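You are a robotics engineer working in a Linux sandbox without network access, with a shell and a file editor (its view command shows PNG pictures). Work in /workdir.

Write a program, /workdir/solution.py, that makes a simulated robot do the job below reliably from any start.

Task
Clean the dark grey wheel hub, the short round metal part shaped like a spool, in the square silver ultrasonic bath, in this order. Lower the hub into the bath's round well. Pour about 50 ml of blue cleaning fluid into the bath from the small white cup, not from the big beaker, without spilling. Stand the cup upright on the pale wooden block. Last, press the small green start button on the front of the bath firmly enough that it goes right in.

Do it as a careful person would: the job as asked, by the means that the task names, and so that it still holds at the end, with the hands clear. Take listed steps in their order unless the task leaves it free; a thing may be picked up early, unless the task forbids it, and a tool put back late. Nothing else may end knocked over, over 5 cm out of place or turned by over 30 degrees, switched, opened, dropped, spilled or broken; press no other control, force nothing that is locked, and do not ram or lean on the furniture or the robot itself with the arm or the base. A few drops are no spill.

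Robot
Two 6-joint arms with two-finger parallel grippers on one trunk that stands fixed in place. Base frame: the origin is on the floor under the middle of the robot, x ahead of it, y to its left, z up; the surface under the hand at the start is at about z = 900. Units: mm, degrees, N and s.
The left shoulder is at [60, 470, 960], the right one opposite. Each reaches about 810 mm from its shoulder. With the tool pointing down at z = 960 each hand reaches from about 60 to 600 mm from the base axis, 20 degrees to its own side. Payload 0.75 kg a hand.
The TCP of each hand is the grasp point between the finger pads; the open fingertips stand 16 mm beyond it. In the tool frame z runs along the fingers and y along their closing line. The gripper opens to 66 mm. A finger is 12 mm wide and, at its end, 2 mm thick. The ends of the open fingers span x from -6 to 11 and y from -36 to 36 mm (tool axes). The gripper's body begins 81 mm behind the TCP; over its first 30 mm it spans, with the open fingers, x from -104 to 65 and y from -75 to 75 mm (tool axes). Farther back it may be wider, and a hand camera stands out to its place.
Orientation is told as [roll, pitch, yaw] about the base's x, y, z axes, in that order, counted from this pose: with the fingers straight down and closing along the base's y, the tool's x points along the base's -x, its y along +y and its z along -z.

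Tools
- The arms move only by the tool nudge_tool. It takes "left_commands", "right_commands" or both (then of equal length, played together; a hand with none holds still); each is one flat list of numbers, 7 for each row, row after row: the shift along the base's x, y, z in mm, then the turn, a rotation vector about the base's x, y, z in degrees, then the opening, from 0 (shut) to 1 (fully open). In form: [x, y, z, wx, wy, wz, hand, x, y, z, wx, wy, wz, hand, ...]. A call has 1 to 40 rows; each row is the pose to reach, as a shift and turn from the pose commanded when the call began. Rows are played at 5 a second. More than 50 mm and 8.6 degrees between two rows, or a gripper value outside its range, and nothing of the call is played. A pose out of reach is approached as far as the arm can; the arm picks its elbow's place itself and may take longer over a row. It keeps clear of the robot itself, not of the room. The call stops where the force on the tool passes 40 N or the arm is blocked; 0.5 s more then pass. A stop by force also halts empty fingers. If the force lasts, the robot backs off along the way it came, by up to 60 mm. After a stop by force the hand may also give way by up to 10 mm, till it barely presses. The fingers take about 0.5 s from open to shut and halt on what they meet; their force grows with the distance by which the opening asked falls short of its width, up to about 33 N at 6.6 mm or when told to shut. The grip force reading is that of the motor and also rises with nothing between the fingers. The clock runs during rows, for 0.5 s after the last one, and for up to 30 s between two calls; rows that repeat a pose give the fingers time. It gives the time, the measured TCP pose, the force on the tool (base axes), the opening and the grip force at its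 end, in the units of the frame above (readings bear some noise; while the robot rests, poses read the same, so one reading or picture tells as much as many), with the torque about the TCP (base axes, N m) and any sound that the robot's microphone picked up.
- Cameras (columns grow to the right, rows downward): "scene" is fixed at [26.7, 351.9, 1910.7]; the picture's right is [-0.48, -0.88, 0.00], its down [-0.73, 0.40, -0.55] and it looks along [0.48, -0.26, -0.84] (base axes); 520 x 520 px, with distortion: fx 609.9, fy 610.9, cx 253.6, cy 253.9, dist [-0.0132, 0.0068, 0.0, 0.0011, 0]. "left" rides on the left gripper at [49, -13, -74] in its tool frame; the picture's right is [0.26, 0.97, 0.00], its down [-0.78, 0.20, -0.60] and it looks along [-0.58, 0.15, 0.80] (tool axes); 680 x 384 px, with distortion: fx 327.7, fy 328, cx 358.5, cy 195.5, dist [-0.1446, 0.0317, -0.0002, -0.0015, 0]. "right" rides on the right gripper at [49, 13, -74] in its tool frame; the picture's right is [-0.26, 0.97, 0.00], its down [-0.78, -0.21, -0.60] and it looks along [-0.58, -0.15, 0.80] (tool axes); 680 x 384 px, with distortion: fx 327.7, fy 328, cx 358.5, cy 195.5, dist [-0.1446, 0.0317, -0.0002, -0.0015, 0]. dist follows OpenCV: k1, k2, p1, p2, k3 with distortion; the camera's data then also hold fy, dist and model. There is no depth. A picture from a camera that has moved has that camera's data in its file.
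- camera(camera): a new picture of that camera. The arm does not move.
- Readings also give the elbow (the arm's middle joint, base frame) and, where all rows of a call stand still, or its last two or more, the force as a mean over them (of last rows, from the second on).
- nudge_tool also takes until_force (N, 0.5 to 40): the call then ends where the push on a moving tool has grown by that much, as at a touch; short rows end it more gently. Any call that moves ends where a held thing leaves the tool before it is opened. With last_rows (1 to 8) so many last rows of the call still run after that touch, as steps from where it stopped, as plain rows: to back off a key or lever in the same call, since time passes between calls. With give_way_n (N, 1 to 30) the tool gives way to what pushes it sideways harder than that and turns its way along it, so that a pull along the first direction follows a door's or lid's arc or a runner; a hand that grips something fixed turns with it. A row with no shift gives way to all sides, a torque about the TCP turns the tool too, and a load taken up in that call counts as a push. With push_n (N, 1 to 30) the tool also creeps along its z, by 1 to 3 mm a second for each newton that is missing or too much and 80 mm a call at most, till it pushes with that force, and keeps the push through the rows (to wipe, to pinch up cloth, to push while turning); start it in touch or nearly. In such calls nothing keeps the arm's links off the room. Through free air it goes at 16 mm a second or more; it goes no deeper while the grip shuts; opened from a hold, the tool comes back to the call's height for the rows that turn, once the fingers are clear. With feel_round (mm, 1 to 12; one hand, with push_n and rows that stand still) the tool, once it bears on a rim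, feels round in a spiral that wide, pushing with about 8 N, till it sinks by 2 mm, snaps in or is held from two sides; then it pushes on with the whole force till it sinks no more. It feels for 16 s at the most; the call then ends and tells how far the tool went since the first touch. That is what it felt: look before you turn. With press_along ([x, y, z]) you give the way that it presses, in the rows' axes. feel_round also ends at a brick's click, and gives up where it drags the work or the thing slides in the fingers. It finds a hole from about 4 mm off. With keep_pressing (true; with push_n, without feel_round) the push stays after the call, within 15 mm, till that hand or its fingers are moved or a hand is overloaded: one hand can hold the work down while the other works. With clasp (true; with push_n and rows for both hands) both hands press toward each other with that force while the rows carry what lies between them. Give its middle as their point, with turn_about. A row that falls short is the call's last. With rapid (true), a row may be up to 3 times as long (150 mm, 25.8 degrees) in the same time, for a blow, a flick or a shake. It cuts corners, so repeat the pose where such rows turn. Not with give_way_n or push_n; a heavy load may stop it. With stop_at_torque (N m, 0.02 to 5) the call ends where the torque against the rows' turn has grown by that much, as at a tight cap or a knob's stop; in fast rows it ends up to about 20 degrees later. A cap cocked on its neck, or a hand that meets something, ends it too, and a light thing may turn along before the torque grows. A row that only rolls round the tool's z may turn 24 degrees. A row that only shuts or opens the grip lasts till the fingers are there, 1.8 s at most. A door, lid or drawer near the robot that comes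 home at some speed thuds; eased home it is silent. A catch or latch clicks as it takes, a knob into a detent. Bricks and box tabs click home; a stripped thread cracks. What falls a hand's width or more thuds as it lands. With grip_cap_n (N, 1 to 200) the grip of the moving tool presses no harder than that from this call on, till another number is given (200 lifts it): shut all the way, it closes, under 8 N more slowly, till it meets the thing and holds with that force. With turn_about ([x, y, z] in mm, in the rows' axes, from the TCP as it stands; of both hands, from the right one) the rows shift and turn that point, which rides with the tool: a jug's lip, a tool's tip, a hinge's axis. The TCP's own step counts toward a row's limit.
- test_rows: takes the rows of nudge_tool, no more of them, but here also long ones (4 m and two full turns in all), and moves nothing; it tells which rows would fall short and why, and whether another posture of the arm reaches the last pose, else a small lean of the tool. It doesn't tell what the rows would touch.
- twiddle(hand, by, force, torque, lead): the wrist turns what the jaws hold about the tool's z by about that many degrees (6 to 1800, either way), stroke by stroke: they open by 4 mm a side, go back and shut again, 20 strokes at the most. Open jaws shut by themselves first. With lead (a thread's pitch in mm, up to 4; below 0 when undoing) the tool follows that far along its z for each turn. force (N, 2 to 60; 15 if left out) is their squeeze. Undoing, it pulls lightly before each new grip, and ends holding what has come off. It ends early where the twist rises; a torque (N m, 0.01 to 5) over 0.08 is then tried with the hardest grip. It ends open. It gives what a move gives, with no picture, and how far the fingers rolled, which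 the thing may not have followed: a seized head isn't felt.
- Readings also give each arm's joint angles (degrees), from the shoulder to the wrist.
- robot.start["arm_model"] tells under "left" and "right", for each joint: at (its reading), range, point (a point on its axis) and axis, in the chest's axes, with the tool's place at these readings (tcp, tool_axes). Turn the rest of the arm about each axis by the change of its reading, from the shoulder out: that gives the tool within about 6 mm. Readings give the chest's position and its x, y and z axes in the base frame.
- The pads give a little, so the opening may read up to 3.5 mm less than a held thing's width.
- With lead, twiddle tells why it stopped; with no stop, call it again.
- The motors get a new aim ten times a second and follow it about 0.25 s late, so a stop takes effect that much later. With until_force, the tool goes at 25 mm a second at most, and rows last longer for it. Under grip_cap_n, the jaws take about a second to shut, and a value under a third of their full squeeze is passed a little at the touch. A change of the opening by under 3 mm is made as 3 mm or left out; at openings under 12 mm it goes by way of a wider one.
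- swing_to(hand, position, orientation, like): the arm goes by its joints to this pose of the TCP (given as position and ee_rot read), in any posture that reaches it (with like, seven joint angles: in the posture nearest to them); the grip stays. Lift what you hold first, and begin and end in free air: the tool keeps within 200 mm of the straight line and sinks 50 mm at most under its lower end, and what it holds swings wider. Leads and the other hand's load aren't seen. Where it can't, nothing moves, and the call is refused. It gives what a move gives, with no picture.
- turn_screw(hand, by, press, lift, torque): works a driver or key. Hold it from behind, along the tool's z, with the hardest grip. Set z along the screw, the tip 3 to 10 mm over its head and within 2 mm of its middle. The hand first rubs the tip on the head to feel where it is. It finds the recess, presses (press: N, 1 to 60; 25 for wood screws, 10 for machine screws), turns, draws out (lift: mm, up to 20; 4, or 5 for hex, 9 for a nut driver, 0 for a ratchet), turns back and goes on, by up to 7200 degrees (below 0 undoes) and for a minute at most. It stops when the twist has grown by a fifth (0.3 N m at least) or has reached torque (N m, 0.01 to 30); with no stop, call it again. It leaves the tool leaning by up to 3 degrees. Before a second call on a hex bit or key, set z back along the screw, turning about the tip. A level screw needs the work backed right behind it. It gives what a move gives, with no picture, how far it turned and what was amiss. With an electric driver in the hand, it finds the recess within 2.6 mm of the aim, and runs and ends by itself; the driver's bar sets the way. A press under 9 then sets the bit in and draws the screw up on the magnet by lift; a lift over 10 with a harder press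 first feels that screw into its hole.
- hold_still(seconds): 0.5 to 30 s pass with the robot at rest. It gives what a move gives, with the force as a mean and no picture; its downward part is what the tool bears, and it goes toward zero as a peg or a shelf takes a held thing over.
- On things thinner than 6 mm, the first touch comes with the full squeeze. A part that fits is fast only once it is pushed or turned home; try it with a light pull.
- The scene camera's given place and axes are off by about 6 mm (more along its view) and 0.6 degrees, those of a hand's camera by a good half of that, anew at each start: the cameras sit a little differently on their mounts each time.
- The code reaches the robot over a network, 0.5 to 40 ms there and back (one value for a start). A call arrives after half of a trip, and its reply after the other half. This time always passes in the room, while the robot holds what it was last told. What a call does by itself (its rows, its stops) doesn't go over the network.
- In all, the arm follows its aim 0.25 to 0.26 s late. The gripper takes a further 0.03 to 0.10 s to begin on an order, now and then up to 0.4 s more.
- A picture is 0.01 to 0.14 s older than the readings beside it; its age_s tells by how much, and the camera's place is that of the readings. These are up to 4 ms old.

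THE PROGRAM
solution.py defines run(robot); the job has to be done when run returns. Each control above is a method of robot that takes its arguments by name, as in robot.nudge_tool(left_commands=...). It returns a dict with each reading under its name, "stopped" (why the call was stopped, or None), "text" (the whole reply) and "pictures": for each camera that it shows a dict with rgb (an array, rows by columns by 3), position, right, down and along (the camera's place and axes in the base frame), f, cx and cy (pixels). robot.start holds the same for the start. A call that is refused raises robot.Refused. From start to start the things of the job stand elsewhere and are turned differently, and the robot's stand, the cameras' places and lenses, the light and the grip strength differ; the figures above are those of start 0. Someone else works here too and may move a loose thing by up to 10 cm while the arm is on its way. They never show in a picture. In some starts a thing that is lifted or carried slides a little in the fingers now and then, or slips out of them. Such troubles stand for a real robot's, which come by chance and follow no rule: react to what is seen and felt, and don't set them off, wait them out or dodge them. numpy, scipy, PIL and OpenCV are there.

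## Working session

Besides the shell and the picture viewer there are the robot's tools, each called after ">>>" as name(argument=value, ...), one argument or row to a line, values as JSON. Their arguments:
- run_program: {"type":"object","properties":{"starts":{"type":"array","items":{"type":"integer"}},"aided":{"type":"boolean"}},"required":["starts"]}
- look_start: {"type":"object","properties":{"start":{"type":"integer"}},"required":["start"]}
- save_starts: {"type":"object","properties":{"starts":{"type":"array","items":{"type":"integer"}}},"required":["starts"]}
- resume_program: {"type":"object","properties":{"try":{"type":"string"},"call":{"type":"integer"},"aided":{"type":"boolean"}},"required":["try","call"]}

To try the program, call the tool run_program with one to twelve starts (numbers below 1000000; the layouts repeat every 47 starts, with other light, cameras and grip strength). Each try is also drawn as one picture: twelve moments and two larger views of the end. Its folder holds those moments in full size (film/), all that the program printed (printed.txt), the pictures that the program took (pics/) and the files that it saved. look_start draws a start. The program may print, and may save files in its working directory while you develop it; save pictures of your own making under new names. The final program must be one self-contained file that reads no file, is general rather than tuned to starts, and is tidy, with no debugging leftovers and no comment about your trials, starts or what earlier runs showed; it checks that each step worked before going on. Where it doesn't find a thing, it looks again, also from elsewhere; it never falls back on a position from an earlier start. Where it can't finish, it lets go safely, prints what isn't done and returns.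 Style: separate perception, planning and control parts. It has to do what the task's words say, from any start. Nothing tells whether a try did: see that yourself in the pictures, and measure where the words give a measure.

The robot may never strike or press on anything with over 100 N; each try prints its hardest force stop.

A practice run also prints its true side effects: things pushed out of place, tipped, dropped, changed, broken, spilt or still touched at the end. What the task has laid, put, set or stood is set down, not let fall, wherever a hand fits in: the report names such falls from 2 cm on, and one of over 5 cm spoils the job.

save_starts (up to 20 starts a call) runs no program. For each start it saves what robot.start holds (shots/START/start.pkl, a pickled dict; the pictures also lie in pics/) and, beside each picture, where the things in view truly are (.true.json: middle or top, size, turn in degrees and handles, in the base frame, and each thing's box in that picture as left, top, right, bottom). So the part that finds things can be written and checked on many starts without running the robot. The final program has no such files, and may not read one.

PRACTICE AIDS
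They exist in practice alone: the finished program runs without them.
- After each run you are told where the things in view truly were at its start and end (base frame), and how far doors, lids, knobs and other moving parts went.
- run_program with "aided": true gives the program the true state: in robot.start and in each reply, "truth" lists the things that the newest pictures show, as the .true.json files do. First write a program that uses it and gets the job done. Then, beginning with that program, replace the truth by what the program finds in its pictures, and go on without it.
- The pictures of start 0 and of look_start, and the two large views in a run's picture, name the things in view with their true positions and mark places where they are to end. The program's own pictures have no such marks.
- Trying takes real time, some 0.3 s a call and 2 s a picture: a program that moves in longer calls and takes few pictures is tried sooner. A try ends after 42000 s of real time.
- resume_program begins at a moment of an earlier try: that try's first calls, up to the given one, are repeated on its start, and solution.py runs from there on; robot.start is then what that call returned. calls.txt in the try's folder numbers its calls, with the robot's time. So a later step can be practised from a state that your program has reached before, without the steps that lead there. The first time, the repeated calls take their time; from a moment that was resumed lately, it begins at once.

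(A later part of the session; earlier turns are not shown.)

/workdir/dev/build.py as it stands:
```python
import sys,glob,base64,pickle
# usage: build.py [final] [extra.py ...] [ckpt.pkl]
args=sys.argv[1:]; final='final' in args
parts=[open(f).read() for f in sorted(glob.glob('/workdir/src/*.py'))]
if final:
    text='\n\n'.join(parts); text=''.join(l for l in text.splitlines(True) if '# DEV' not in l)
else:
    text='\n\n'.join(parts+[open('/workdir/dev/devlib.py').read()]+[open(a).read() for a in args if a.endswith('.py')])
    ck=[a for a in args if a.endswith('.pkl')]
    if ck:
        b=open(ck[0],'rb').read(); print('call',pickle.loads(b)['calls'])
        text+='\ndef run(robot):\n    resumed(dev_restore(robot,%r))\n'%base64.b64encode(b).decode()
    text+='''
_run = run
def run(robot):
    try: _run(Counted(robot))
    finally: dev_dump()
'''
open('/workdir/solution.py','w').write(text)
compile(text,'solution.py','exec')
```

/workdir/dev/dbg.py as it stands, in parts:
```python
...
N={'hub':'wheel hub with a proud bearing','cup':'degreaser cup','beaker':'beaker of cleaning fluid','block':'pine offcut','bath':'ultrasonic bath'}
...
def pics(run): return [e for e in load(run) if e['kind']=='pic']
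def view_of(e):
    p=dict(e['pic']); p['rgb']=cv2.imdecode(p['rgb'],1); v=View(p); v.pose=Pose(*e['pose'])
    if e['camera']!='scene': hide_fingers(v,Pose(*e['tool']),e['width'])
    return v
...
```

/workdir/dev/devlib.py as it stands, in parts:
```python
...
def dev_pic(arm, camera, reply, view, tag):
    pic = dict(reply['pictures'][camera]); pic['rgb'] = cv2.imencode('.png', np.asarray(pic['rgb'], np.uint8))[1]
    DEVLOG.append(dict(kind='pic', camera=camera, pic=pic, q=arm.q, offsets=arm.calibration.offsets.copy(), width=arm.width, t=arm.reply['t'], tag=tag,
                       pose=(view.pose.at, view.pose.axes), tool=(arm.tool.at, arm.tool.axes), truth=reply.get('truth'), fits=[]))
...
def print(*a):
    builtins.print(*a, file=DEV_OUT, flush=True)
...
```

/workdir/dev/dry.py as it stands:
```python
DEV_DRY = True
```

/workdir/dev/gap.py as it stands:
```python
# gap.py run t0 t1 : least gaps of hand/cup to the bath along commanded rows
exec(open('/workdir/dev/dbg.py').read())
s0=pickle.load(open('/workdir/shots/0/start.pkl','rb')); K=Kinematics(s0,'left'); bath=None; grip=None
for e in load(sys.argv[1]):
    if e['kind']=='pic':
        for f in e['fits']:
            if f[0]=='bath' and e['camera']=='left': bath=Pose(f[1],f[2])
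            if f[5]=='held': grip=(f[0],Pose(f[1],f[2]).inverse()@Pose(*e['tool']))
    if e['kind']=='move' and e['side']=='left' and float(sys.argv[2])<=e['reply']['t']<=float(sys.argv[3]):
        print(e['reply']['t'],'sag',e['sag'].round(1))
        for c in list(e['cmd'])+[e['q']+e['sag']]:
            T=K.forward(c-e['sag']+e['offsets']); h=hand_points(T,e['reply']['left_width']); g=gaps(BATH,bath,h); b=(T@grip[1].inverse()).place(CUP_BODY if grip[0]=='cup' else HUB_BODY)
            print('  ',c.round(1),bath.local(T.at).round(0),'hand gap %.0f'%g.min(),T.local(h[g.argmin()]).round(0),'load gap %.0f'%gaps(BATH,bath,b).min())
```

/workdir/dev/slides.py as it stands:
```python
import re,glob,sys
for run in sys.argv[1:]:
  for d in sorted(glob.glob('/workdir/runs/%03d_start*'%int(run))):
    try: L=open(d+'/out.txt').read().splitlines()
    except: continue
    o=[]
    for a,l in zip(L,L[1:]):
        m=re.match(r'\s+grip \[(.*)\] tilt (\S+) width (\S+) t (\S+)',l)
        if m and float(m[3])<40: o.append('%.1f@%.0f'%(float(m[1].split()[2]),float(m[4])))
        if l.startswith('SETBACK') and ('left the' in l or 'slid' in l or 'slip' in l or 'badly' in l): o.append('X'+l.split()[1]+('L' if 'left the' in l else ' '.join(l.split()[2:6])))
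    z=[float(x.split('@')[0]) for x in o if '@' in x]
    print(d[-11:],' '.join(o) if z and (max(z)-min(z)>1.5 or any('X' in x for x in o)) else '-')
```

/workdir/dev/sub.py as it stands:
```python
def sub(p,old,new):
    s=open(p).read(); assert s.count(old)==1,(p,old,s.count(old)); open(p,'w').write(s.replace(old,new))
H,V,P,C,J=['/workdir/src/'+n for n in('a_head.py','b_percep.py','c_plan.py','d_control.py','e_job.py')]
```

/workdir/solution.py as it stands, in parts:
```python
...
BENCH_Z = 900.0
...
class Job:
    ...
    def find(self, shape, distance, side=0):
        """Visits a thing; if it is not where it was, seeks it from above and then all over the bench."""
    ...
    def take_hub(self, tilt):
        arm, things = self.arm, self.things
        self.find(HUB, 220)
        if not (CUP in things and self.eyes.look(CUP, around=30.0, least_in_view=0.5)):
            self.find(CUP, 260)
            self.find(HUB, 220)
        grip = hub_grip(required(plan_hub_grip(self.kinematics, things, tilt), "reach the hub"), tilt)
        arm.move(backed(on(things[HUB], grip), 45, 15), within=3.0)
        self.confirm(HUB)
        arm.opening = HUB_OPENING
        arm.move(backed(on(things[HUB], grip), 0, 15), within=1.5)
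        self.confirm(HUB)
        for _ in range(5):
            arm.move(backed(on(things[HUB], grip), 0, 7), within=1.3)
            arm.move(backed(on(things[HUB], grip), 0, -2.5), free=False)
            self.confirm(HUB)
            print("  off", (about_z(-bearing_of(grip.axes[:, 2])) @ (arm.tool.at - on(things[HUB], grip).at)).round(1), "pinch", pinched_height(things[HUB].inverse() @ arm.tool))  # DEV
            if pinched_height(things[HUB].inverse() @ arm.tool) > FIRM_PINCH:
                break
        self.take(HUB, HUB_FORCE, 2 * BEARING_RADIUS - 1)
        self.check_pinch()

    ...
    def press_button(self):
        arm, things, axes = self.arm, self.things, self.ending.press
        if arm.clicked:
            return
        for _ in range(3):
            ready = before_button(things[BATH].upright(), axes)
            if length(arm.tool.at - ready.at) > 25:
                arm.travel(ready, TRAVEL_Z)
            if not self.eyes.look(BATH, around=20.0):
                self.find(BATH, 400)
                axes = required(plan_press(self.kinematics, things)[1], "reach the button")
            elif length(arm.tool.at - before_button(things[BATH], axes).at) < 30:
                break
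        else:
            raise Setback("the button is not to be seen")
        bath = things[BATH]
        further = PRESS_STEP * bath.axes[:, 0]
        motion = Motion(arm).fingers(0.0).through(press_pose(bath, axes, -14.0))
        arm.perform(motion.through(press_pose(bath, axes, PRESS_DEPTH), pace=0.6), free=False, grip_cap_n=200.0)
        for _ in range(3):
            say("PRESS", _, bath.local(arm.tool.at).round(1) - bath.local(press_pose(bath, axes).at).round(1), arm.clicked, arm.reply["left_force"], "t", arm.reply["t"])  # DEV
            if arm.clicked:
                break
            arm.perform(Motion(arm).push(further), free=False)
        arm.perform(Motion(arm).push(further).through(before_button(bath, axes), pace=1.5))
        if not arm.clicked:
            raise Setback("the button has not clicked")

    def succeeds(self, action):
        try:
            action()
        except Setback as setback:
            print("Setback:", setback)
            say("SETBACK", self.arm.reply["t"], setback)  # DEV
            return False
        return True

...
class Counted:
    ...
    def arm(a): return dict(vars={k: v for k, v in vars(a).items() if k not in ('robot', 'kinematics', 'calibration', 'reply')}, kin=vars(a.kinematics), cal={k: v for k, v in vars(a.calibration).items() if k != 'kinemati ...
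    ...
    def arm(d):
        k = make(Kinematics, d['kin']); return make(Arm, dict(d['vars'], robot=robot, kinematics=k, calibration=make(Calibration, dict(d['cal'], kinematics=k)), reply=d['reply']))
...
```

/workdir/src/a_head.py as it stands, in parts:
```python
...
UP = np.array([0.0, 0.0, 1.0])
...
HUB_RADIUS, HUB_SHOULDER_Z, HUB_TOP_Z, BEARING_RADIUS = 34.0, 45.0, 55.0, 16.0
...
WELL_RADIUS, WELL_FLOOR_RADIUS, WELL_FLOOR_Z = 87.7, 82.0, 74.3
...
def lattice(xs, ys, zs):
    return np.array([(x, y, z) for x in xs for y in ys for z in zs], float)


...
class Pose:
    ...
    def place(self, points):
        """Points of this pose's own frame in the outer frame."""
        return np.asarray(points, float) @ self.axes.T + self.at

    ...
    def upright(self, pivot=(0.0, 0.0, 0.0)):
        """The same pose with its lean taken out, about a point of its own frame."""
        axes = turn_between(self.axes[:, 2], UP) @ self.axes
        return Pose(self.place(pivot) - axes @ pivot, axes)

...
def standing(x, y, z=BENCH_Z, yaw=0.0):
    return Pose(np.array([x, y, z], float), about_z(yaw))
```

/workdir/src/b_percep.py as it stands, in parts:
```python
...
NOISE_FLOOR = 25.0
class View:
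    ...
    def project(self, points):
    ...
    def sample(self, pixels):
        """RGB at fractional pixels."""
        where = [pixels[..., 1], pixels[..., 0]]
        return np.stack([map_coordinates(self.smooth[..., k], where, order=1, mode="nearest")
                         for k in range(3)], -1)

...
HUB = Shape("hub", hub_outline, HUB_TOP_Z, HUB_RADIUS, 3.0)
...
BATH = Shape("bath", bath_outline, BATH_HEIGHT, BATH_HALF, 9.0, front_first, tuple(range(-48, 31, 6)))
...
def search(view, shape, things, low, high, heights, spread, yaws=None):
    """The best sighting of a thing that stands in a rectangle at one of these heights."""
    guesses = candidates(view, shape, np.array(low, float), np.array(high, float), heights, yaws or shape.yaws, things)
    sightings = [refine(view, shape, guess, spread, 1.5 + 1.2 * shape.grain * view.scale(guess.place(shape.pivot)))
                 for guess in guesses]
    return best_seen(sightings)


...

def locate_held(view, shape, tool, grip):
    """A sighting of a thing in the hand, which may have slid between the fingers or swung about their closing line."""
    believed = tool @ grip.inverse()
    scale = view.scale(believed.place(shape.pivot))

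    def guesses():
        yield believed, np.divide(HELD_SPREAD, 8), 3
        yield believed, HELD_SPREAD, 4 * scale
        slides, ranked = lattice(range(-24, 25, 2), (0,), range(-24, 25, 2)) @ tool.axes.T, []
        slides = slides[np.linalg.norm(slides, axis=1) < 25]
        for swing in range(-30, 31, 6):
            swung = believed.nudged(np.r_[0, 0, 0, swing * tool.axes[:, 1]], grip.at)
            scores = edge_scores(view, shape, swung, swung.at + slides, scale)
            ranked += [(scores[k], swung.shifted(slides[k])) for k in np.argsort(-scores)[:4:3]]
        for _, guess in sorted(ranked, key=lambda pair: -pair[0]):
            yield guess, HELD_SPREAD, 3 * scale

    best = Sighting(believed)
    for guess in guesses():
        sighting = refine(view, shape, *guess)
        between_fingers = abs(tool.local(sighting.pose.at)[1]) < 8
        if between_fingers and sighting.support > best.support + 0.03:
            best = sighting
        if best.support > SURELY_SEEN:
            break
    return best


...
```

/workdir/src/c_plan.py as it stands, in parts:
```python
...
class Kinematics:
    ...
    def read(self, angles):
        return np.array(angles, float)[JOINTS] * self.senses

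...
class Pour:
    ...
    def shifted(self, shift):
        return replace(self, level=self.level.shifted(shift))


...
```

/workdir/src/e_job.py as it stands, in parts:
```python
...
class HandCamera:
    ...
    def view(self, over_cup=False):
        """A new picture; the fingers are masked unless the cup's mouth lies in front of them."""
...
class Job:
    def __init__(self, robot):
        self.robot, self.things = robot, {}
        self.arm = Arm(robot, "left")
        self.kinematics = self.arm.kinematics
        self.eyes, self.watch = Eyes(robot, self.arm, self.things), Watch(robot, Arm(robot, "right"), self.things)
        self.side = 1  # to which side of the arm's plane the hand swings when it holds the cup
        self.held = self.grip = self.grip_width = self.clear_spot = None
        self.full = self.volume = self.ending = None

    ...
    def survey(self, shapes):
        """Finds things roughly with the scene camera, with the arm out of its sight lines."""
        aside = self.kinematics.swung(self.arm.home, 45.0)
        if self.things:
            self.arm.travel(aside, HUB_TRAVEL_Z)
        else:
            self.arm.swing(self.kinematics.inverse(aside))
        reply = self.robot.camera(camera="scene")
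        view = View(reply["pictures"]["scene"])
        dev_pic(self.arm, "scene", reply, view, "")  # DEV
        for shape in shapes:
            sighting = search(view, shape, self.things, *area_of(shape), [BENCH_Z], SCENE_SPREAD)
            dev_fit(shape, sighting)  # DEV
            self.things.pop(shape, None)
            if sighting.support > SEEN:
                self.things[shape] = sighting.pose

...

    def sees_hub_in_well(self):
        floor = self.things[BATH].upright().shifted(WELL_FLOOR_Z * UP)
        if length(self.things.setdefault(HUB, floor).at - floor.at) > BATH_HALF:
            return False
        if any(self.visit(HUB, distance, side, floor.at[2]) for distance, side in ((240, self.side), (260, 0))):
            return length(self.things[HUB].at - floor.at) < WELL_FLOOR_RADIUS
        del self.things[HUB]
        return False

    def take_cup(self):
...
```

View /workdir/viz/a.png

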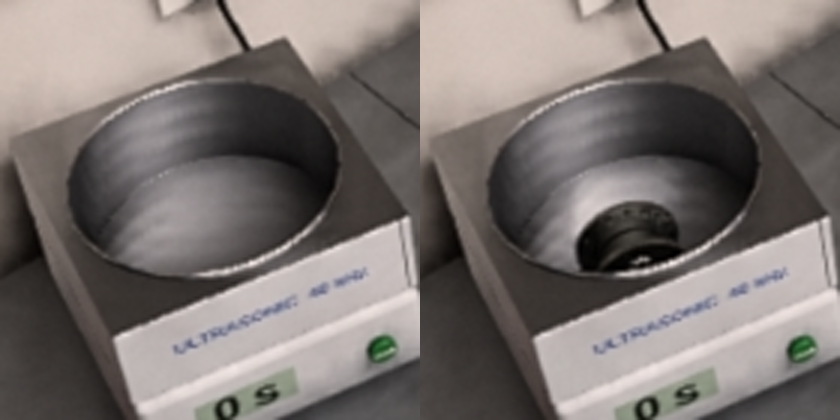

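```bash
cd /workdir && sed -n '/^def locate_held/,$p' src/b_percep.py && python3 - <<'E'
exec(open('dev/sub.py').read())
sub(V,'''def locate_held(view, shape, tool, grip):''','''def new_in_well(before, after, bath):
    """Where something dark has come into the well between two pictures of a fixed camera; None if nothing has."""
    points = lattice(range(-64, 65, 4), range(-64, 65, 4), (WELL_FLOOR_Z,))
    points = bath.upright().place(points[np.linalg.norm(points[:, :2], axis=1) < 65])
    first, last = (np.log(view.sample(view.project(points + HUB_RADIUS * UP)).mean(1) + NOISE_FLOOR) for view in (before, after))
    darker = last - first < np.percentile(last - first, 60) - 0.3
    return standing(*points[darker].mean(0)) if darker.mean() > 0.1 else None


def locate_held(view, shape, tool, grip):''')
sub(J,'''        dev_pic(self.arm, "scene", reply, view, "")  # DEV
''','''        self.surveys.append(view)
        dev_pic(self.arm, "scene", reply, view, "")  # DEV
''')
sub(J,"        self.robot, self.things = robot, {}\n","        self.robot, self.things, self.surveys = robot, {}, []\n")
sub(J,'''        del self.things[HUB]
        return False
''','''        self.survey([HUB])
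        lying = HUB not in self.things and new_in_well(self.surveys[0], self.surveys[-1], self.things[BATH])
        if lying:
            self.things[HUB] = lying
        return bool(lying)
''')
sub(J,'''    def sees_hub_in_well(self):
''','''    def sees_hub_in_well(self):
        """Looks for the hub standing in the well and, failing that, from above for it lying there."""
''')
E
cat > dev/t_change.py <<'E'
exec(open('/workdir/dev/dbg.py').read())
for d in sorted(glob.glob('/workdir/runs/02[1-8]*')+glob.glob('/workdir/runs/030*')):
    try: txt=open(d+'/out.txt').read()
    except: continue
    if len(set(l.split()[0] for l in txt.splitlines() if ' scene ' in l))<2: continue
    v0=None
    for k,e in enumerate(pics(d)):
        for f in e['fits']:
            if f[0]=='bath' and e['camera']!='right' and f[3]>.5: bath=Pose(f[1],f[2])
        if e['camera']=='scene':
            if v0 is None: v0=view_of(e); continue
            T={t['name']:t for t in e['truth']}; p=new_in_well(v0,view_of(e),bath)
            print(d.split('/')[-1],k,p and p.at.round(0),T.get(N['hub'],{}).get('centre'))
E
python3 dev/t_change.py; grep -n "def standing" -A3 src/a_head.py
```

```text
def locate_held(view, shape, tool, grip):
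    """A sighting of a thing in the hand, which may have slid between the fingers or swung about their closing line."""
    believed = tool @ grip.inverse()
    scale = view.scale(believed.place(shape.pivot))

    def guesses():
        yield believed, np.divide(HELD_SPREAD, 8), 3
        yield believed, HELD_SPREAD, 4 * scale
        slides, ranked = lattice(range(-24, 25, 2), (0,), range(-24, 25, 2)) @ tool.axes.T, []
        slides = slides[np.linalg.norm(slides, axis=1) < 25]
        for swing in range(-30, 31, 6):
            swung = believed.nudged(np.r_[0, 0, 0, swing * tool.axes[:, 1]], grip.at)
            scores = edge_scores(view, shape, swung, swung.at + slides, scale)
            ranked += [(scores[k], swung.shifted(slides[k])) for k in np.argsort(-scores)[:4:3]]
        for _, guess in sorted(ranked, key=lambda pair: -pair[0]):
            yield guess, HELD_SPREAD, 3 * scale

    best = Sighting(believed)
    for guess in guesses():
        sighting = refine(view, shape, *guess)
        between_fingers = abs(tool.local(sighting.pose.at)[1]) < 8
        if between_fingers and sighting.support > best.support + 0.03:
            best = sighting
        if best.support > SURELY_SEEN:
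            break
    return best


# ----------------------------------------------------------------------------
# Perception: the hand in its own camera
# ----------------------------------------------------------------------------

FULL_OPENING = 66.0
FINGER_TIP_X, FINGER_TIP_Z = (-2.0, 8.5), 16.0
# Corners of a finger in the tool frame, with y counted from its tip's inner face.
FINGER_BLADE = np.array([[-2, 0, 16], [8.5, 0, 16], [8.5, 2.5, 16], [-19.5, 4.6, -35], [21, 4.6, -35],
                         [21.5, 19, -35], [-19.5, 19, -35]], float)
FINGER_ROOT = np.array([[x, y, z] for y in (1.5, 34.0) for x, z in ((24.5, -38), (29, -48), (29, -62), (-26, -52))])


def finger_points(corners, side, opening):
    return (corners + [0, opening / 2, 0]) * [1, side, 1]


def fingers_outline(opening):
    corners = np.array([[-19.5, 5.0, -35], [-2, 0.4, 16], [8.5, 0.4, 16], [8, 2.3, 16], [17, 13, -20]])
    edges = []
    for side in (1, -1):
        a, b, c, d, e = finger_points(corners, side, opening)
        edge = np.vstack([line(a, b, DARK, 24), line(b, c, DARK, 7), line(d, e, DARK, 20)])
        edges.append(reversed_edge(edge) if side > 0 else edge)
    return np.vstack(edges)


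def true_mount(view, tool, opening):
    """Where the camera truly sits on the hand, judged by the open fingers; None if they are unclear."""
    outline, pivot = fingers_outline(opening), tool.local(view.pose.at)
    starts = [tool.shifted(tool.axes @ shift) for shift in np.vstack([np.zeros(3), 5 * np.eye(3), -5 * np.eye(3)])]
    best = max((fit(view, lambda eye: outline, pivot, start, (6, 6, 6, 0.35, 0.35, 0.35), 14) for start in starts),
               key=lambda sighting: sighting.support)
    return best.pose.inverse() @ view.pose if best.support > 0.55 else None


def hide_fingers(view, tool, opening):
    for side in (1, -1):
        for corners in (FINGER_BLADE, FINGER_ROOT):
            view.hide(tool.place(finger_points(corners, side, opening)))
    view.free = cv2.erode(view.free, np.ones((7, 7), np.uint8))


# ----------------------------------------------------------------------------
# Perception: the fluid in the cup
# ----------------------------------------------------------------------------

def cup_bore(z):
    """The cup's inner radius at a height."""
    return CUP_FOOT_RADIUS - CUP_WALL + (CUP_RIM_RADIUS - CUP_FOOT_RADIUS) * z / CUP_HEIGHT


def cup_lining():
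    """Points that cover the inside of the cup."""
    wall = [ring(cup_bore(z), z, 0, 120)[:, :3] for z in np.arange(CUP_FLOOR + 0.5, CUP_HEIGHT - 1, 0.5)]
    floor = [ring(r, CUP_FLOOR, 0, int(4 * r) + 1)[:, :3] for r in np.arange(0.5, cup_bore(0), 1.0)]
    return np.vstack(wall + floor)


def fluid_volume(up, level):
    """The ml in the cup below the plane up . point = level, in the cup's frame."""
    slices = np.linspace(CUP_FLOOR, CUP_HEIGHT, 137)
    z = (slices[1:] + slices[:-1]) / 2
    radius = cup_bore(z)
    chord = np.clip((level - up[2] * z) / max(length(up[:2]), 1e-6) / radius, -1, 1)
    areas = radius ** 2 * (np.pi - np.arccos(chord) + chord * np.sqrt(1 - chord ** 2))
    return float(areas.sum() * (slices[1] - slices[0]) / 1000)


def volume_kept(tilt):
    """The ml that stay in the cup at this tilt."""
    up = about_y(-tilt) @ UP
    return fluid_volume(up, up @ [cup_bore(CUP_HEIGHT), 0, CUP_HEIGHT])


def tilt_keeping(volume):
    tilts = np.arange(95.0, 0.0, -1.0)
    return float(np.interp(volume, [volume_kept(tilt) + 1e-6 * (95 - tilt) for tilt in tilts], tilts))


def measure_fluid(view, cup):
    """The ml below the level that parts the cup's blue inside from its white inside; None if that is hidden."""
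    points, up = cup_lining(), cup.axes[2]
    pixels = view.project(cup.place(points))
    seen = view.shows(pixels) & (passes_at(points, cup.local(view.pose.at), CUP_HEIGHT) < cup_bore(CUP_HEIGHT) - 2)
    if seen.sum() < 500:
        return None
    heights, red = points[seen] @ up, view.sample(pixels[seen])[:, 0]
    wet = np.clip((0.55 - red / max(np.percentile(red, 85), 80.0)) / 0.3, 0, 1)
    order = np.argsort(heights)
    return fluid_volume(up, heights[order][np.cumsum(wet[order] - 0.5).argmax()])
021_start4 14 None [130.0, 156.0, 868.0]
021_start4 24 None [130.0, 156.0, 868.0]
021_start4 34 None [130.0, 156.0, 868.0]
021_start4 44 None [130.0, 156.0, 868.0]
022_start14 7 None [302.0, 170.0, 922.0]
022_start14 18 [550. 149. 974.] [536.0, 114.0, 996.0]
022_start15 18 None [263.0, 204.0, 922.0]
022_start9 14 None [312.0, 212.0, 922.0]
023_start22 3 None [260.0, 89.0, 922.0]
023_start7 3 None [309.0, 169.0, 922.0]
024_start24 8 None [286.0, 90.0, 922.0]
024_start24 24 [658. 161. 974.] [653.0, 149.0, 996.0]
024_start24 31 [656. 158. 975.] [653.0, 149.0, 996.0]
024_start27 8 None [306.0, 112.0, 922.0]
024_start27 20 None [352.0, 79.0, 922.0]
024_start28 2 None [274.0, 95.0, 922.0]
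025_start12 17 [691. 286. 974.] [655.0, 286.0, 1007.0]
025_start12 25 [691. 286. 973.] [655.0, 286.0, 1007.0]
025_start12 33 [691. 287. 974.] [655.0, 286.0, 1007.0]
025_start12 41 [691. 286. 974.] [655.0, 286.0, 1007.0]
027_start14 19 [549. 148. 974.] [535.0, 110.0, 996.0]
027_start29 2 None [282.0, 113.0, 922.0]
027_start31 24 [578. 145. 973.] [570.0, 134.0, 996.0]
028_start39 34 None [521.0, 166.0, 922.0]
117:def standing(x, y, z=BENCH_Z, yaw=0.0):
118-    return Pose(np.array([x, y, z], float), about_z(yaw))
119-
120-
```

```bash
cd /workdir && python3 - <<'E'
exec(open('dev/sub.py').read())
sub(J,"            self.things[HUB] = lying\n","            self.things[HUB] = lying.shifted((2 * HUB_RADIUS - HUB_TOP_Z) * UP)\n")
E
grep -E "^width|grip \[" runs/028_start37/out.txt | tail -6| cut -c1-70; grep -E "^width|grip \[" runs/030_start37/out.txt | tail -7 | head -2| cut -c1-70; python3 dev/gap.py 30.37 93 113 | awk '/sag/{print $1; next}{printf "%s ", $NF}' ; echo; python3 dev/slides.py 24 25 27 30 | cut -c1-150 | tail -50
```

```text
     grip [-7.3  3.4 25.3] tilt 44.9 width 59.1 t 175.4 pinch 0.0
     grip [-7.5  3.5 25.4] tilt 44.6 width 59.1 t 175.4 pinch 0.0
     grip [-7.2  2.6 32.7] tilt 45.2 width 60.1 t 182.0 pinch 0.0
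     grip [-7.2  2.6 32.8] tilt 45.2 width 60.1 t 184.4 pinch 0.0
     grip [-7.5  2.6 33. ] tilt 45.1 width 60.1 t 187.6 pinch 0.0
     grip [-4.8  2.3 32.5] tilt 41.2 width 58.9 t 193.0 pinch 3.658536
width 57.8 13.8
     grip [-7.6  2.4 25.1] tilt 45.0 width 57.7 t 93.0 pinch 0.0
93.0
55 56 56 56 57 99.7
88 88 88 89 91 94 94 94 97 103 88 68 51 38 35 35 34 34 34 34 35 36 36 35 34 34 43 102.8
39 37 35 41 41 41 32 32 41 107.1
53 59 59 59 44 43 40 38 36 34 32 30 29 27 26 24 24 28 108.0
42 42 31 112.8
33 34 34 35 35 36 37 35 34 33 32 31 31 31 31 32 35 36 37 51 59 51 
024_start13 -
024_start19 -
024_start20 -
024_start21 -
024_start23 -
024_start24 -
024_start27 63.6@54 X57.1L 63.8@97 63.8@100 63.7@104 63.6@109
024_start28 -
024_start30 -
024_start35 -
024_start36 -
024_start53 -
/025_start1 -
025_start10 -
025_start11 -
025_start12 63.9@42 70.5@45 X49.6L
025_start13 -
025_start24 -
025_start27 -
/025_start3 -
/025_start4 -
/025_start5 -
/025_start8 -
/025_start9 -
/027_start1 -
027_start10 -
027_start12 64.0@52 63.9@56 70.0@59 69.5@64
027_start14 -
027_start16 63.8@40 64.3@44 67.9@47 68.5@52
027_start17 -
027_start18 -
027_start25 -
027_start29 -
027_start31 -
027_start32 -
027_start33 -
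30_start110 64.5@36 64.4@40 70.3@44 X47.5L
30_start147 -
030_start31 -
030_start32 -
030_start37 -
030_start38 -
030_start39 -
030_start74 -
```

```bash
cd /workdir && cat > dev/cupgrips.py <<'E'
import re,glob,sys,numpy as np
for run in sys.argv[1:]:
  for f in sorted(glob.glob('/workdir/runs/%03d_*/out.txt'%int(run))):
    L=open(f).read().splitlines(); G=[]; w=''
    for a,b in zip(L,L[1:]):
        if b.startswith('width 5') or b.startswith('width 6'): w+=b[5:]
        if 'cup held' in a and 'grip' in b:
            m=re.search(r'\[(.*?)\] tilt (\S+) width (\S+) t (\S+)',b); G.append((float(m[1].split()[2]),float(m[2]),float(m[3])))
    if not G: continue
    G=np.array(G); p=re.findall(r'poured (\S+) t',' '.join(L))
    if np.ptp(G[:,0])>1.5 or np.ptp(G[:,1])>2.5 or G[0,2]<58.3: print(f.split('/')[-2],w,'|',' '.join('%.0f/%.0f/%.1f'%tuple(g) for g in G[1:]),p)
E
python3 dev/cupgrips.py 23 24 25 27 28 30; grep -h "^LEFT" runs/02[3-7]*/out.txt runs/030*/out.txt | awk '{print $4}' | sort -n | tr '\n' ' '
```

```text
023_start0  56.8 14.4 | 20/43/56.8 20/43/56.8 19/44/56.8 18/41/56.0 ['52.2']
023_start15  58.1 15.1 | 27/44/58.1 28/44/58.1 28/44/58.1 27/46/58.1 ['44.9']
023_start2  58.2 15.2 | 25/44/58.2 25/44/58.2 25/44/58.2 26/43/58.0 ['53.8']
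023_start22  58.0 14.0 | 25/45/58.0 25/46/58.0 26/45/58.0 25/45/57.7 ['50.7']
023_start26  58.5 15.4 | 26/44/58.5 25/45/58.5 26/42/58.5 25/44/58.5 ['56.1']
023_start34  57.5 14.2 | 26/44/57.5 26/45/57.5 29/50/57.5 22/43/56.7 ['57.3']
023_start7  58.0 13.9 | 27/44/58.0 26/46/58.0 27/45/58.0 26/46/57.7 ['47.8']
024_start13  59.1 14.8 | 26/52/59.1 27/54/59.1 26/52/59.1 28/43/58.9 28/43/58.9 28/43/58.9 28/43/58.9 ['29.7', '49.5']
024_start19  58.1 15.0 | 28/43/58.1 28/43/58.1 28/43/58.1 27/43/58.0 ['46.0']
024_start20  57.3 14.8 | 19/41/57.3 19/41/57.3 19/41/57.3 19/41/57.0 ['49.7']
024_start23  59.2 15.4 | 30/45/59.2 27/65/56.8 27/45/56.8 25/38/56.8 25/38/56.8 25/38/56.0 ['55.9']
024_start27  59.3 13.8 | 26/45/59.3 26/45/58.5 27/46/58.5 22/49/56.2 ['51.2']
024_start30  58.0 14.0 | 25/44/58.0 25/44/58.0 25/44/58.0 25/44/57.5 ['57.6']
024_start35  57.8 14.2 | 26/44/57.8 26/44/57.8 26/45/57.8 26/44/57.8 ['50.3']
024_start36  59.1 15.6 | 26/45/59.1 23/44/57.0 23/44/57.0 24/44/57.0 22/45/55.7 ['50.7']
024_start53  58.0 14.0 | 27/43/58.0 27/43/58.0 27/43/58.0 27/43/57.6 ['49.8']
025_start1  58.1 13.7 | 27/45/58.1 39/25/59.1 39/25/59.1 39/25/59.1 34/21/58.1 34/21/58.1 ['48.1']
025_start10  58.0 14.5 | 34/30/58.9 32/26/58.3 32/26/58.3 32/26/58.3 24/18/56.6 ['51.7']
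025_start24  58.2 14.7 | 28/45/58.2 28/45/58.2 28/45/58.2 28/45/57.9 ['53.3']
025_start4  58.1 14.9 | 27/45/58.1 27/44/58.1 27/44/58.1 26/43/57.4 ['52.5']
025_start8  57.8 14.4 | 27/44/57.8 27/44/57.8 27/44/57.8 27/44/57.8 ['50.6']
025_start9  58.9 12.9 | 26/44/58.2 26/44/58.2 26/43/57.6 26/43/57.6 ['43.3']
027_start1  57.8 13.5 | 28/44/57.8 28/44/57.8 28/44/57.8 22/41/56.4 ['52.7']
027_start10  58.1 14.1 | 27/44/58.1 27/45/58.1 25/43/57.6 25/43/57.4 ['47.2']
027_start16  58.2 13.2 | 26/45/58.2 26/43/57.8 26/43/57.8 26/43/57.6 ['51.0']
027_start17  58.5 16.7 | 25/44/58.5 31/44/59.7 31/44/59.7 31/44/59.7 30/43/58.9 ['51.5']
027_start33  57.8 14.4 | 25/44/57.8 25/44/57.8 25/44/57.8 25/44/57.6 ['52.1']
028_start12  59.0 13.6 58.8 15.0 | 26/45/58.8 26/45/58.8 25/43/57.5 25/43/57.5 22/39/57.0 ['2.2']
028_start31  57.8 14.3 58.0 13.9 | 27/45/58.0 27/45/58.0 27/45/58.0 27/45/58.0 27/45/58.0 ['0.9']
028_start37  58.0 14.8 59.1 14.4 | 25/45/59.1 25/45/59.1 33/45/60.1 33/45/60.1 33/45/60.1 32/41/58.9 ['0.5']
028_start38  58.0 13.4 58.2 14.2 | 28/45/58.2 28/45/58.2 28/45/58.2 28/45/58.2 28/45/58.2 ['0.9']
028_start6  58.2 14.5 58.2 14.3 | 26/45/58.2 26/45/58.2 26/45/58.2 26/45/58.2 26/45/58.2 ['0.3']
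030_start110  58.3 13.0 | 26/44/58.3 25/44/57.7 25/44/57.7 19/41/56.3 ['49.8']
030_start147  58.3 14.8 | 25/44/58.3 24/43/57.6 24/42/57.6 20/40/56.5 ['48.5']
030_start31  57.8 14.6 | 26/45/57.8 26/45/57.8 26/45/57.8 26/45/57.5 ['51.2']
030_start37  57.8 13.8 | 25/45/57.7 23/40/57.3 23/40/57.3 21/37/56.8 15/41/55.6 ['58.8']
030_start38  58.0 13.9 | 25/44/57.6 25/44/57.6 25/44/57.6 25/44/57.6 ['51.1']
030_start39  59.2 13.7 | 25/44/59.2 25/45/59.2 25/47/59.2 24/43/58.0 ['45.6']
29.7 43.3 44.9 45.6 45.6 46.0 47.0 47.2 47.8 47.8 48.1 48.1 48.3 48.5 49.4 49.5 49.6 49.7 49.7 49.8 49.8 50.1 50.3 50.4 50.6 50.7 50.7 50.8 51.0 51.1 51.2 51.2 51.4 51.5 51.6 51.7 51.7 52.1 52.2 52.3 52.4 52.5 52.7 53.3 53.8 54.9 55.1 55.9 56.1 57.3 57.6 58.8 
```

```bash
cd /workdir && cat > dev/force_lying.py <<'E'
_visit = Job.visit
def _blind(self, shape, distance, side=0, height=BENCH_Z):
    seen = _visit(self, shape, distance, side, height)
    return seen and not (shape is HUB and height > BENCH_Z + 30)
Job.visit = _blind
E
python3 dev/build.py final && cp solution.py /tmp/final.py && wc /tmp/final.py && (python3 -m pyflakes /tmp/final.py || true) && grep -nE "dev_|DEV|say\(|truth|open\(|pickle|print\(" /tmp/final.py; awk 'length>130' /tmp/final.py | wc -l; python3 - <<'E'
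import re,ast
s=open('/tmp/final.py').read(); t=ast.parse(s); names=set()
for n in ast.walk(t):
    if isinstance(n,(ast.FunctionDef,ast.ClassDef)): names.add(n.name)
for n in t.body:
    if isinstance(n,ast.Assign):
        for x in ast.walk(n.targets[0]):
            if isinstance(x,ast.Name): names.add(x.id)
    if isinstance(n,(ast.Import,ast.ImportFrom)):
        for a in n.names: names.add(a.asname or a.name)
print('unused',[n for n in names if len(re.findall(r'\b%s\b'%n,s))<2])
E
grep -n "#" /tmp/final.py | grep -v "# ---" | cut -c1-170; sed -n 1,45p /tmp/final.py; python3 dev/build.py dev/dry.py dev/force_lying.py
```

```text
 1971 11231 96525 /tmp/final.py
1948:            print("Setback:", setback)
1969:            print("Not done:", "; ".join(name for name, _, _ in steps[done:]))
1971:    print("The hub is in the bath, the fluid poured, the cup on the block and the bath started.")
1
unused ['__matmul__']
20:# Geometry
124:# Perception: pictures
127:# Colour mixes in which the inner side of an edge is the higher one.
194:# Perception: outlines
195:#
196:# An outline is an array with a row for each sample of a visible edge: the
197:# point, the edge's direction (inner side to the left, as seen) and the colour
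198:# mix.  The functions take the camera's place in the thing's own frame, whose
199:# origin is the middle of its foot.
202:HAND_SHADE = 155.0  # a thing nearer than this to the hand's camera may lie in the hand's shade
362:    radius: float  # of a circle within its foot
363:    grain: float  # step of the search for it
364:    likeness: object = any_looks  # from 0 to 1, by what the outline does not tell
380:# Perception: finding and fitting
386:    support: float = 0.0  # share of the outline in view that has an edge under it
387:    in_view: float = 0.0  # share of the outline that the picture can show
388:    doubt: np.ndarray = None  # how far the pose may be off in each of its six freedoms
486:SEEN, WELL_SEEN, SURELY_SEEN = 0.5, 0.7, 0.8  # bounds for a sighting's support
561:# Perception: the hand in its own camera
566:# Corners of a finger in the tool frame, with y counted from its tip's inner face.
603:# Perception: the fluid in the cup
653:# Planning: the arm's kinematics
656:JOINTS = [0, 1, 3, 4, 5, 6]  # the six of the seven told joints that move
657:LEAST_BEND, EASY_BEND = 7.0, 50.0  # of the elbow
658:SLACK_BEND = 24.0  # below it, some degrees of the elbow hardly change the reach
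835:# Planning: clearance
838:CABINET_EDGE = np.array([680.0, 1280.0])  # x and z of the lower front edge of the cabinets over the bench
840:    lattice((-32, 26), np.linspace(-75, 75, 7), (-78, -120)),  # the fingers' rail
841:    lattice((-26, 26), (-35, 0, 35), (-150, -185, -220)),  # the wrist
842:    lattice((50,), (-22, 0, 22), (-62, -82)), lattice((66,), (-22, 0, 22), (-71,)),  # the camera
843:    [(x, y, z) for x, z in ((-107, -113), (-98, -87), (-80, -78), (-90, -122), (-72, -130)) for y in (-22, 22)]])  # the bracket
900:# Planning: hand poses for the steps
905:CROSSING_REACH, MACHINES_Z = 620.0, 1110.0  # beyond this reach machines of this height may stand on the bench
906:ROLLED_SWINGS = (20, 12, 28, 36, 45, 55)  # heading against the arm's plane; without it the last joint is at its end
1073:    level: Pose  # the tool before it rolls
1229:# Control: the arm
1232:ROW_SHIFT, ROW_JOINT_TURNS = 18.0, np.array([4.0, 3.0, 4.0, 6.0, 4.0, 9.0])  # for each row, at a pace of 1
1235:JOINT_FRICTION = np.array([0.12, 0.7, 0.5, 0.25, 0.22, 0.22])  # degrees by which a joint trails its command
1469:# Control: looking
1589:# Control: the steps of the job
1596:FIRM_PINCH, LEAST_PINCH = 7.8, 6.0  # mm of the bearing between the fingers
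1597:PRESS_DEPTH, PRESS_STEP = 7.0, 4.0  # the button clicks early; one step more takes it right in
1598:MOST_CUP_TURN = 10.0  # a cup that turns farther in the fingers as it is lifted is taken anew
1599:DOWNWARD_VIEWS, ROLLED_VIEWS, WELL_VIEWS = (5, 15, -5, 25, 35), (45, 55, 65, 75, 35), (20, 25, 30)  # tilts of the hand
1614:        self.side = 1  # to which side of the arm's plane the hand swings when it holds the cup
1618:    # Finding things
1680:    # Taking and letting go
1729:    # The steps
"""Cleans the wheel hub in the ultrasonic bath.

The hub is lowered into the well, 50 ml are poured in from the cup, the cup is
stood on the wooden block and the start button is pressed.

Parts: geometry, perception (outline models fitted to pictures), planning
(kinematics, clearance, choice of hand poses), control (arm motion, the steps).
Units are mm, degrees, N, s and ml; everything is in the robot's base frame.
"""
import itertools
import math
from dataclasses import dataclass, replace

import cv2
import numpy as np
from scipy.ndimage import map_coordinates
from scipy.spatial.transform import Rotation

# ----------------------------------------------------------------------------
# Geometry
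# ----------------------------------------------------------------------------

BENCH_Z = 900.0
UP = np.array([0.0, 0.0, 1.0])
TOOL_DOWN = np.diag([-1.0, 1.0, -1.0])

HUB_RADIUS, HUB_SHOULDER_Z, HUB_TOP_Z, BEARING_RADIUS = 34.0, 45.0, 55.0, 16.0
CUP_FOOT_RADIUS, CUP_RIM_RADIUS, CUP_HEIGHT = 28.2, 34.0, 70.0
CUP_WALL, CUP_FLOOR = 1.5, 2.0
BEAKER_FOOT_RADIUS, BEAKER_RIM_RADIUS, BEAKER_HEIGHT = 43.0, 48.0, 130.0
BLOCK_HALF, BLOCK_HEIGHT = np.array([70.0, 45.0]), 34.0
BATH_HALF, BATH_TOP_Z, BATH_HEIGHT, PANEL_X = 100.0, 138.3, 142.0, -105.0
WELL_RADIUS, WELL_FLOOR_RADIUS, WELL_FLOOR_Z = 87.7, 82.0, 74.3
BUTTON, BUTTON_RADIUS = np.array([-113.0, -65.0, 35.0]), 9.8
DISPLAY_Y, DISPLAY_Z = (-4.4, 65.8), (22.5, 50.7)


def lattice(xs, ys, zs):
    return np.array([(x, y, z) for x in xs for y in ys for z in zs], float)


def turn(vector):
    """The rotation matrix of a rotation vector in degrees."""
    return Rotation.from_rotvec(np.asarray(vector, float), degrees=True).as_matrix()
python3.13: No module named pyflakes
```

>>> run_program(
  starts=[59,50],
  aided=true,
)

```text
start 59: the program ran to its end; ended at 170 s after 125 calls; force stops 0; side effects: none; picture: runs/031_start59/film.png
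truly, at the start (base frame, mm): wheel hub with a proud bearing middle [322.0, 116.0, 922.0], turned 141.0 degrees; ultrasonic bath middle [692.0, 261.0, 970.0], turned -104.0 degrees; degreaser cup middle [514.0, 61.0, 935.0], turned 87.0 degrees; pine offcut middle [293.0, -73.0, 917.0], turned -26.0 degrees; ultrasonic bath start button middle [573.0, 222.0, 935.0], slid to -0.0 (shut 0.0, open 4.0); beaker of cleaning fluid middle [418.0, 380.0, 965.0], turned 90.0 degrees; tarnished brass strip middle [279.0, -465.0, 906.0], turned 90.0 degrees; red charger lead middle [401.0, 565.0, 908.0]; red charger clip middle [438.0, 610.0, 946.0], turned 90.0 degrees; oily rag middle [320.0, 294.0, 902.0], its own corners [[375.0, 267.0, 901.0], [373.0, 267.0, 903.0], [265.0, 269.0, 903.0], [266.0, 269.0, 901.0]], 72% lying open; rusty steel bar middle [338.0, -250.0, 906.0], turned -90.0 degrees; greasy sprocket middle [310.0, -700.0, 901.0], turned 90.0 degrees; car charger dial middle [597.0, 608.0, 975.0], turned to 0.0 degrees (shut 0.0, open 140.0); black charger lead middle [401.0, 735.0, 908.0]; bench polisher switch middle [565.0, -250.0, 934.0], turned to -14.0 degrees (shut -14.0, open 14.0); hub bearing middle [322.0, 116.0, 950.0], slid to 0.0 (shut 0.0, open 9.0)
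truly, at the end (base frame, mm): wheel hub with a proud bearing middle [665.0, 245.0, 996.0], turned 179.0 degrees; ultrasonic bath middle [695.0, 260.0, 970.0], turned -102.0 degrees; degreaser cup middle [296.0, -70.0, 969.0], turned 59.0 degrees; pine offcut middle [293.0, -73.0, 917.0], turned -26.0 degrees; ultrasonic bath start button middle [577.0, 219.0, 935.0], slid to -0.0 (shut 0.0, open 4.0); hub bearing middle [665.0, 245.0, 1024.0], slid to 0.0 (shut 0.0, open 9.0); beaker of cleaning fluid middle [418.0, 380.0, 965.0], turned 90.0 degrees; oily rag middle [320.0, 294.0, 902.0], its own corners [[375.0, 267.0, 901.0], [373.0, 267.0, 903.0], [265.0, 269.0, 903.0], [266.0, 269.0, 901.0]], 72% lying open; tarnished brass strip middle [279.0, -465.0, 906.0], turned 90.0 degrees; rusty steel bar middle [338.0, -250.0, 906.0], turned -90.0 degrees; ultrasonic bath cord middle [829.0, 181.0, 949.0]; ultrasonic bath plug middle [837.0, 150.0, 1080.0], turned -90.0 degrees; red charger lead middle [401.0, 565.0, 908.0]; bench polisher switch middle [565.0, -250.0, 934.0], turned to -14.0 degrees (shut -14.0, open 14.0); wire wheel and mop middle [638.0, -250.0, 1030.0], turned to 0.0 degrees (shut 0.0, open 360.0); car charger dial middle [597.0, 608.0, 975.0], turned to 0.0 degrees (shut 0.0, open 140.0)
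truly, parts that move: ultrasonic bath start button slides from 0 (shut) to 4 (open) mm: -0 at the start, -0 to 4 on the way, -0 at the end; car charger dial turns from 0 (shut) to 140 (open) degrees: 0 at the start, 0 to 0 on the way, 0 at the end; bench polisher switch turns from -14 (shut) to 14 (open) degrees: -14 at the start, -14 to -14 on the way, -14 at the end; hub bearing slides from 0 (shut) to 9 (open) mm: 0 at the start, 0 to 0 on the way, 0 at the end; wire wheel and mop turns from 0 (shut) to 360 (open) degrees: 0 at the start, 0 to 0 on the way, 0 at the end; bell strips drawer slides from 0 (shut) to 115 (open) mm: 0 at the start, 0 to 0 on the way, 0 at the end; earth strips drawer slides from 0 (shut) to 115 (open) mm: 0 at the start, 0 to 0 on the way, 0 at the end; earth relays drawer slides from 0 (shut) to 115 (open) mm: 0 at the start, 0 to 0 on the way, 0 at the end
SETBACK 40.1 the hub sits badly in the fingers
POUR t 151.5 V 77.2 last 69.3
LEFT 74.7 poured 2.5 t 158.0
PRESS 0 [ 3.1 -3.5 -3.8] True [-18.1, 9.4, 1.8] t 168.7
DONE t 170.4

start 50: the program ran to its end; ended at 157 s after 103 calls; force stops 0; side effects: none; picture: runs/031_start50/film.png
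truly, at the start (base frame, mm): wheel hub with a proud bearing middle [308.0, 50.0, 922.0], turned 142.0 degrees; ultrasonic bath middle [697.0, 195.0, 970.0], turned -95.0 degrees; degreaser cup middle [413.0, 79.0, 935.0], turned 157.0 degrees; pine offcut middle [369.0, -111.0, 917.0], turned -96.0 degrees; ultrasonic bath start button middle [585.0, 139.0, 935.0], slid to -0.0 (shut 0.0, open 4.0); tarnished brass strip middle [329.0, -515.0, 906.0], turned 90.0 degrees; red charger clip middle [488.0, 560.0, 946.0], turned 90.0 degrees; red charger lead middle [451.0, 515.0, 908.0]; beaker of cleaning fluid middle [468.0, 330.0, 965.0], turned 90.0 degrees; rusty steel bar middle [388.0, -300.0, 906.0], turned -90.0 degrees; black charger clip middle [488.0, 640.0, 946.0], turned 90.0 degrees; oily rag middle [370.0, 244.0, 902.0], its own corners [[425.0, 217.0, 901.0], [423.0, 217.0, 903.0], [315.0, 219.0, 903.0], [316.0, 219.0, 901.0]], 72% lying open; black charger lead middle [451.0, 685.0, 908.0]; greasy sprocket middle [360.0, -750.0, 901.0], turned 90.0 degrees; car charger dial middle [647.0, 558.0, 975.0], turned to 0.0 degrees (shut 0.0, open 140.0); bench polisher switch middle [615.0, -300.0, 934.0], turned to -14.0 degrees (shut -14.0, open 14.0)
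truly, at the end (base frame, mm): wheel hub with a proud bearing middle [685.0, 213.0, 996.0], turned 179.0 degrees; ultrasonic bath middle [699.0, 195.0, 970.0], turned -94.0 degrees; degreaser cup middle [362.0, -124.0, 969.0], turned 139.0 degrees; pine offcut middle [369.0, -111.0, 917.0], turned -96.0 degrees; ultrasonic bath start button middle [589.0, 137.0, 935.0], slid to -0.0 (shut 0.0, open 4.0); hub bearing middle [685.0, 213.0, 1024.0], slid to 0.0 (shut 0.0, open 9.0); beaker of cleaning fluid middle [468.0, 330.0, 965.0], turned 90.0 degrees; oily rag middle [370.0, 244.0, 902.0], its own corners [[425.0, 217.0, 901.0], [423.0, 217.0, 903.0], [315.0, 219.0, 903.0], [316.0, 219.0, 901.0]], 72% lying open; rusty steel bar middle [388.0, -300.0, 906.0], turned -90.0 degrees; tarnished brass strip middle [329.0, -515.0, 906.0], turned 90.0 degrees; ultrasonic bath cord middle [868.0, 141.0, 938.0]; ultrasonic bath plug middle [887.0, 100.0, 1080.0], turned -90.0 degrees; red charger lead middle [451.0, 515.0, 908.0]; bench polisher switch middle [615.0, -300.0, 934.0], turned to -14.0 degrees (shut -14.0, open 14.0); wire wheel and mop middle [688.0, -300.0, 1030.0], turned to 0.0 degrees (shut 0.0, open 360.0); car charger dial middle [647.0, 558.0, 975.0], turned to 0.0 degrees (shut 0.0, open 140.0)
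truly, parts that move: ultrasonic bath start button slides from 0 (shut) to 4 (open) mm: -0 at the start, -0 to 4 on the way, -0 at the end; car charger dial turns from 0 (shut) to 140 (open) degrees: 0 at the start, 0 to 0 on the way, 0 at the end; bench polisher switch turns from -14 (shut) to 14 (open) degrees: -14 at the start, -14 to -14 on the way, -14 at the end; wire wheel and mop turns from 0 (shut) to 360 (open) degrees: 0 at the start, 0 to 0 on the way, 0 at the end; hub bearing slides from 0 (shut) to 9 (open) mm: 0 at the start, 0 to 0 on the way, 0 at the end; bell strips drawer slides from 0 (shut) to 115 (open) mm: 0 at the start, 0 to 0 on the way, 0 at the end; earth strips drawer slides from 0 (shut) to 115 (open) mm: 0 at the start, 0 to 0 on the way, 0 at the end; earth relays drawer slides from 0 (shut) to 115 (open) mm: 0 at the start, 0 to 0 on the way, 0 at the end
POUR t 136.9 V 89.0 last 65.1
LEFT 88.3 poured 0.7 t 143.9
PRESS 0 [ 4.  -6.4 -2.2] True [-21.8, 9.8, 1.7] t 155.6
DONE t 157.3
```

```bash
cd /workdir && grep -h -A1 "scene hub" runs/031_start5*/out.txt | grep -v " p0 " | cut -c1-140; python3 - <<'E'
exec(open('dev/sub.py').read())
sub(J,'''    print("The hub is in the bath, the fluid poured, the cup on the block and the bath started.")''',
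'''    print("Done: hub in the well, %.0f ml poured, cup on the block, start button pressed." % (job.full - job.volume))''')
sub(J,'''        except Setback as setback:
''','''        except Exception as setback:  # whatever has gone wrong, the hand still has to let go safely
''')
sub(J,'''        arm, things = self.arm, self.things
        if self.sees_hub_in_well():
''','''        arm, things = self.arm, self.things
        if BATH not in things:
            self.find(BATH, 400)
        if self.sees_hub_in_well():
''')
sub(J,'''        if arm.clicked:
            return
''','''        if arm.clicked:
            return
        if BATH not in things:
            self.find(BATH, 400)
''')
E
python3 dev/build.py final && awk 'length>130{print FILENAME": "FNR": "$0}' solution.py; grep -cE "dev_|DEV|say\(" solution.py; python3 - <<'E'
import builtins,symtable
s=open('/workdir/solution.py').read(); g={}; exec(compile(s,'s','exec'),g:={'__name__':'__main__'})
def walk(t):
    for y in t.get_symbols():
        if y.is_global() and y.is_referenced() and y.get_name() not in g and not hasattr(builtins,y.get_name()): print('undefined',t.get_name(),y.get_name())
        if t.get_type()=='function' and y.is_local() and not y.is_referenced() and not y.is_parameter() and y.get_name()!='_' and not any(y.get_name() in c.get_identifiers() for c in t.get_children()): print('unused',t.get_name(),y.get_name())
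    for c in t.get_children(): walk(c)
walk(symtable.symtable(s,'s','exec'))
E
```

```text
--
 p21 scene hub  at [589.3 232.1 900. ] lean 0.0 sup 0.43 view 1.00 true [682.0, 214.0, 996.0] err [-93.  18. -74.]
 p22 left block  at [390.5 -93.9 897.5] lean 0.8 sup 0.60 view 0.83 true [369.0, -111.0, 917.0] err [22. 17. -2.]
--
--
 p31 scene hub  at [ 616.  -215.2  900. ] lean 0.0 sup 0.39 view 1.00 true [661.0, 246.0, 996.0] err [ -45. -461.  -74.]
 p32 left block  at [293.2 -72.8 898.3] lean 3.4 sup 0.84 view 0.93 true [293.0, -73.0, 917.0] err [ 0.  0. -2.]
solution.py: 765:             rising, sinking = (np.minimum(np.minimum.accumulate(half), half[0] + shares[:, None] * (top - half[0])) for half in halves)
0
undefined top y
undefined top x
undefined top z
unused sample where
unused bath_outline corners
unused locate guess
unused way six
unused park offsets
```

```bash
cd /workdir && python3 - <<'E'
exec(open('dev/sub.py').read())
sub(P,"half[0] + shares[:, None] * (top - half[0])) for half in halves)","half[0] + shares[:, None] * (top - half[0]))\n                               for half in halves)")
E
python3 dev/build.py final && cp solution.py old/final1.py && cp -r src old/src11 && md5sum solution.py
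```

```text
8c44c4bc9044ec480209ab2fcb03407c  solution.py
```

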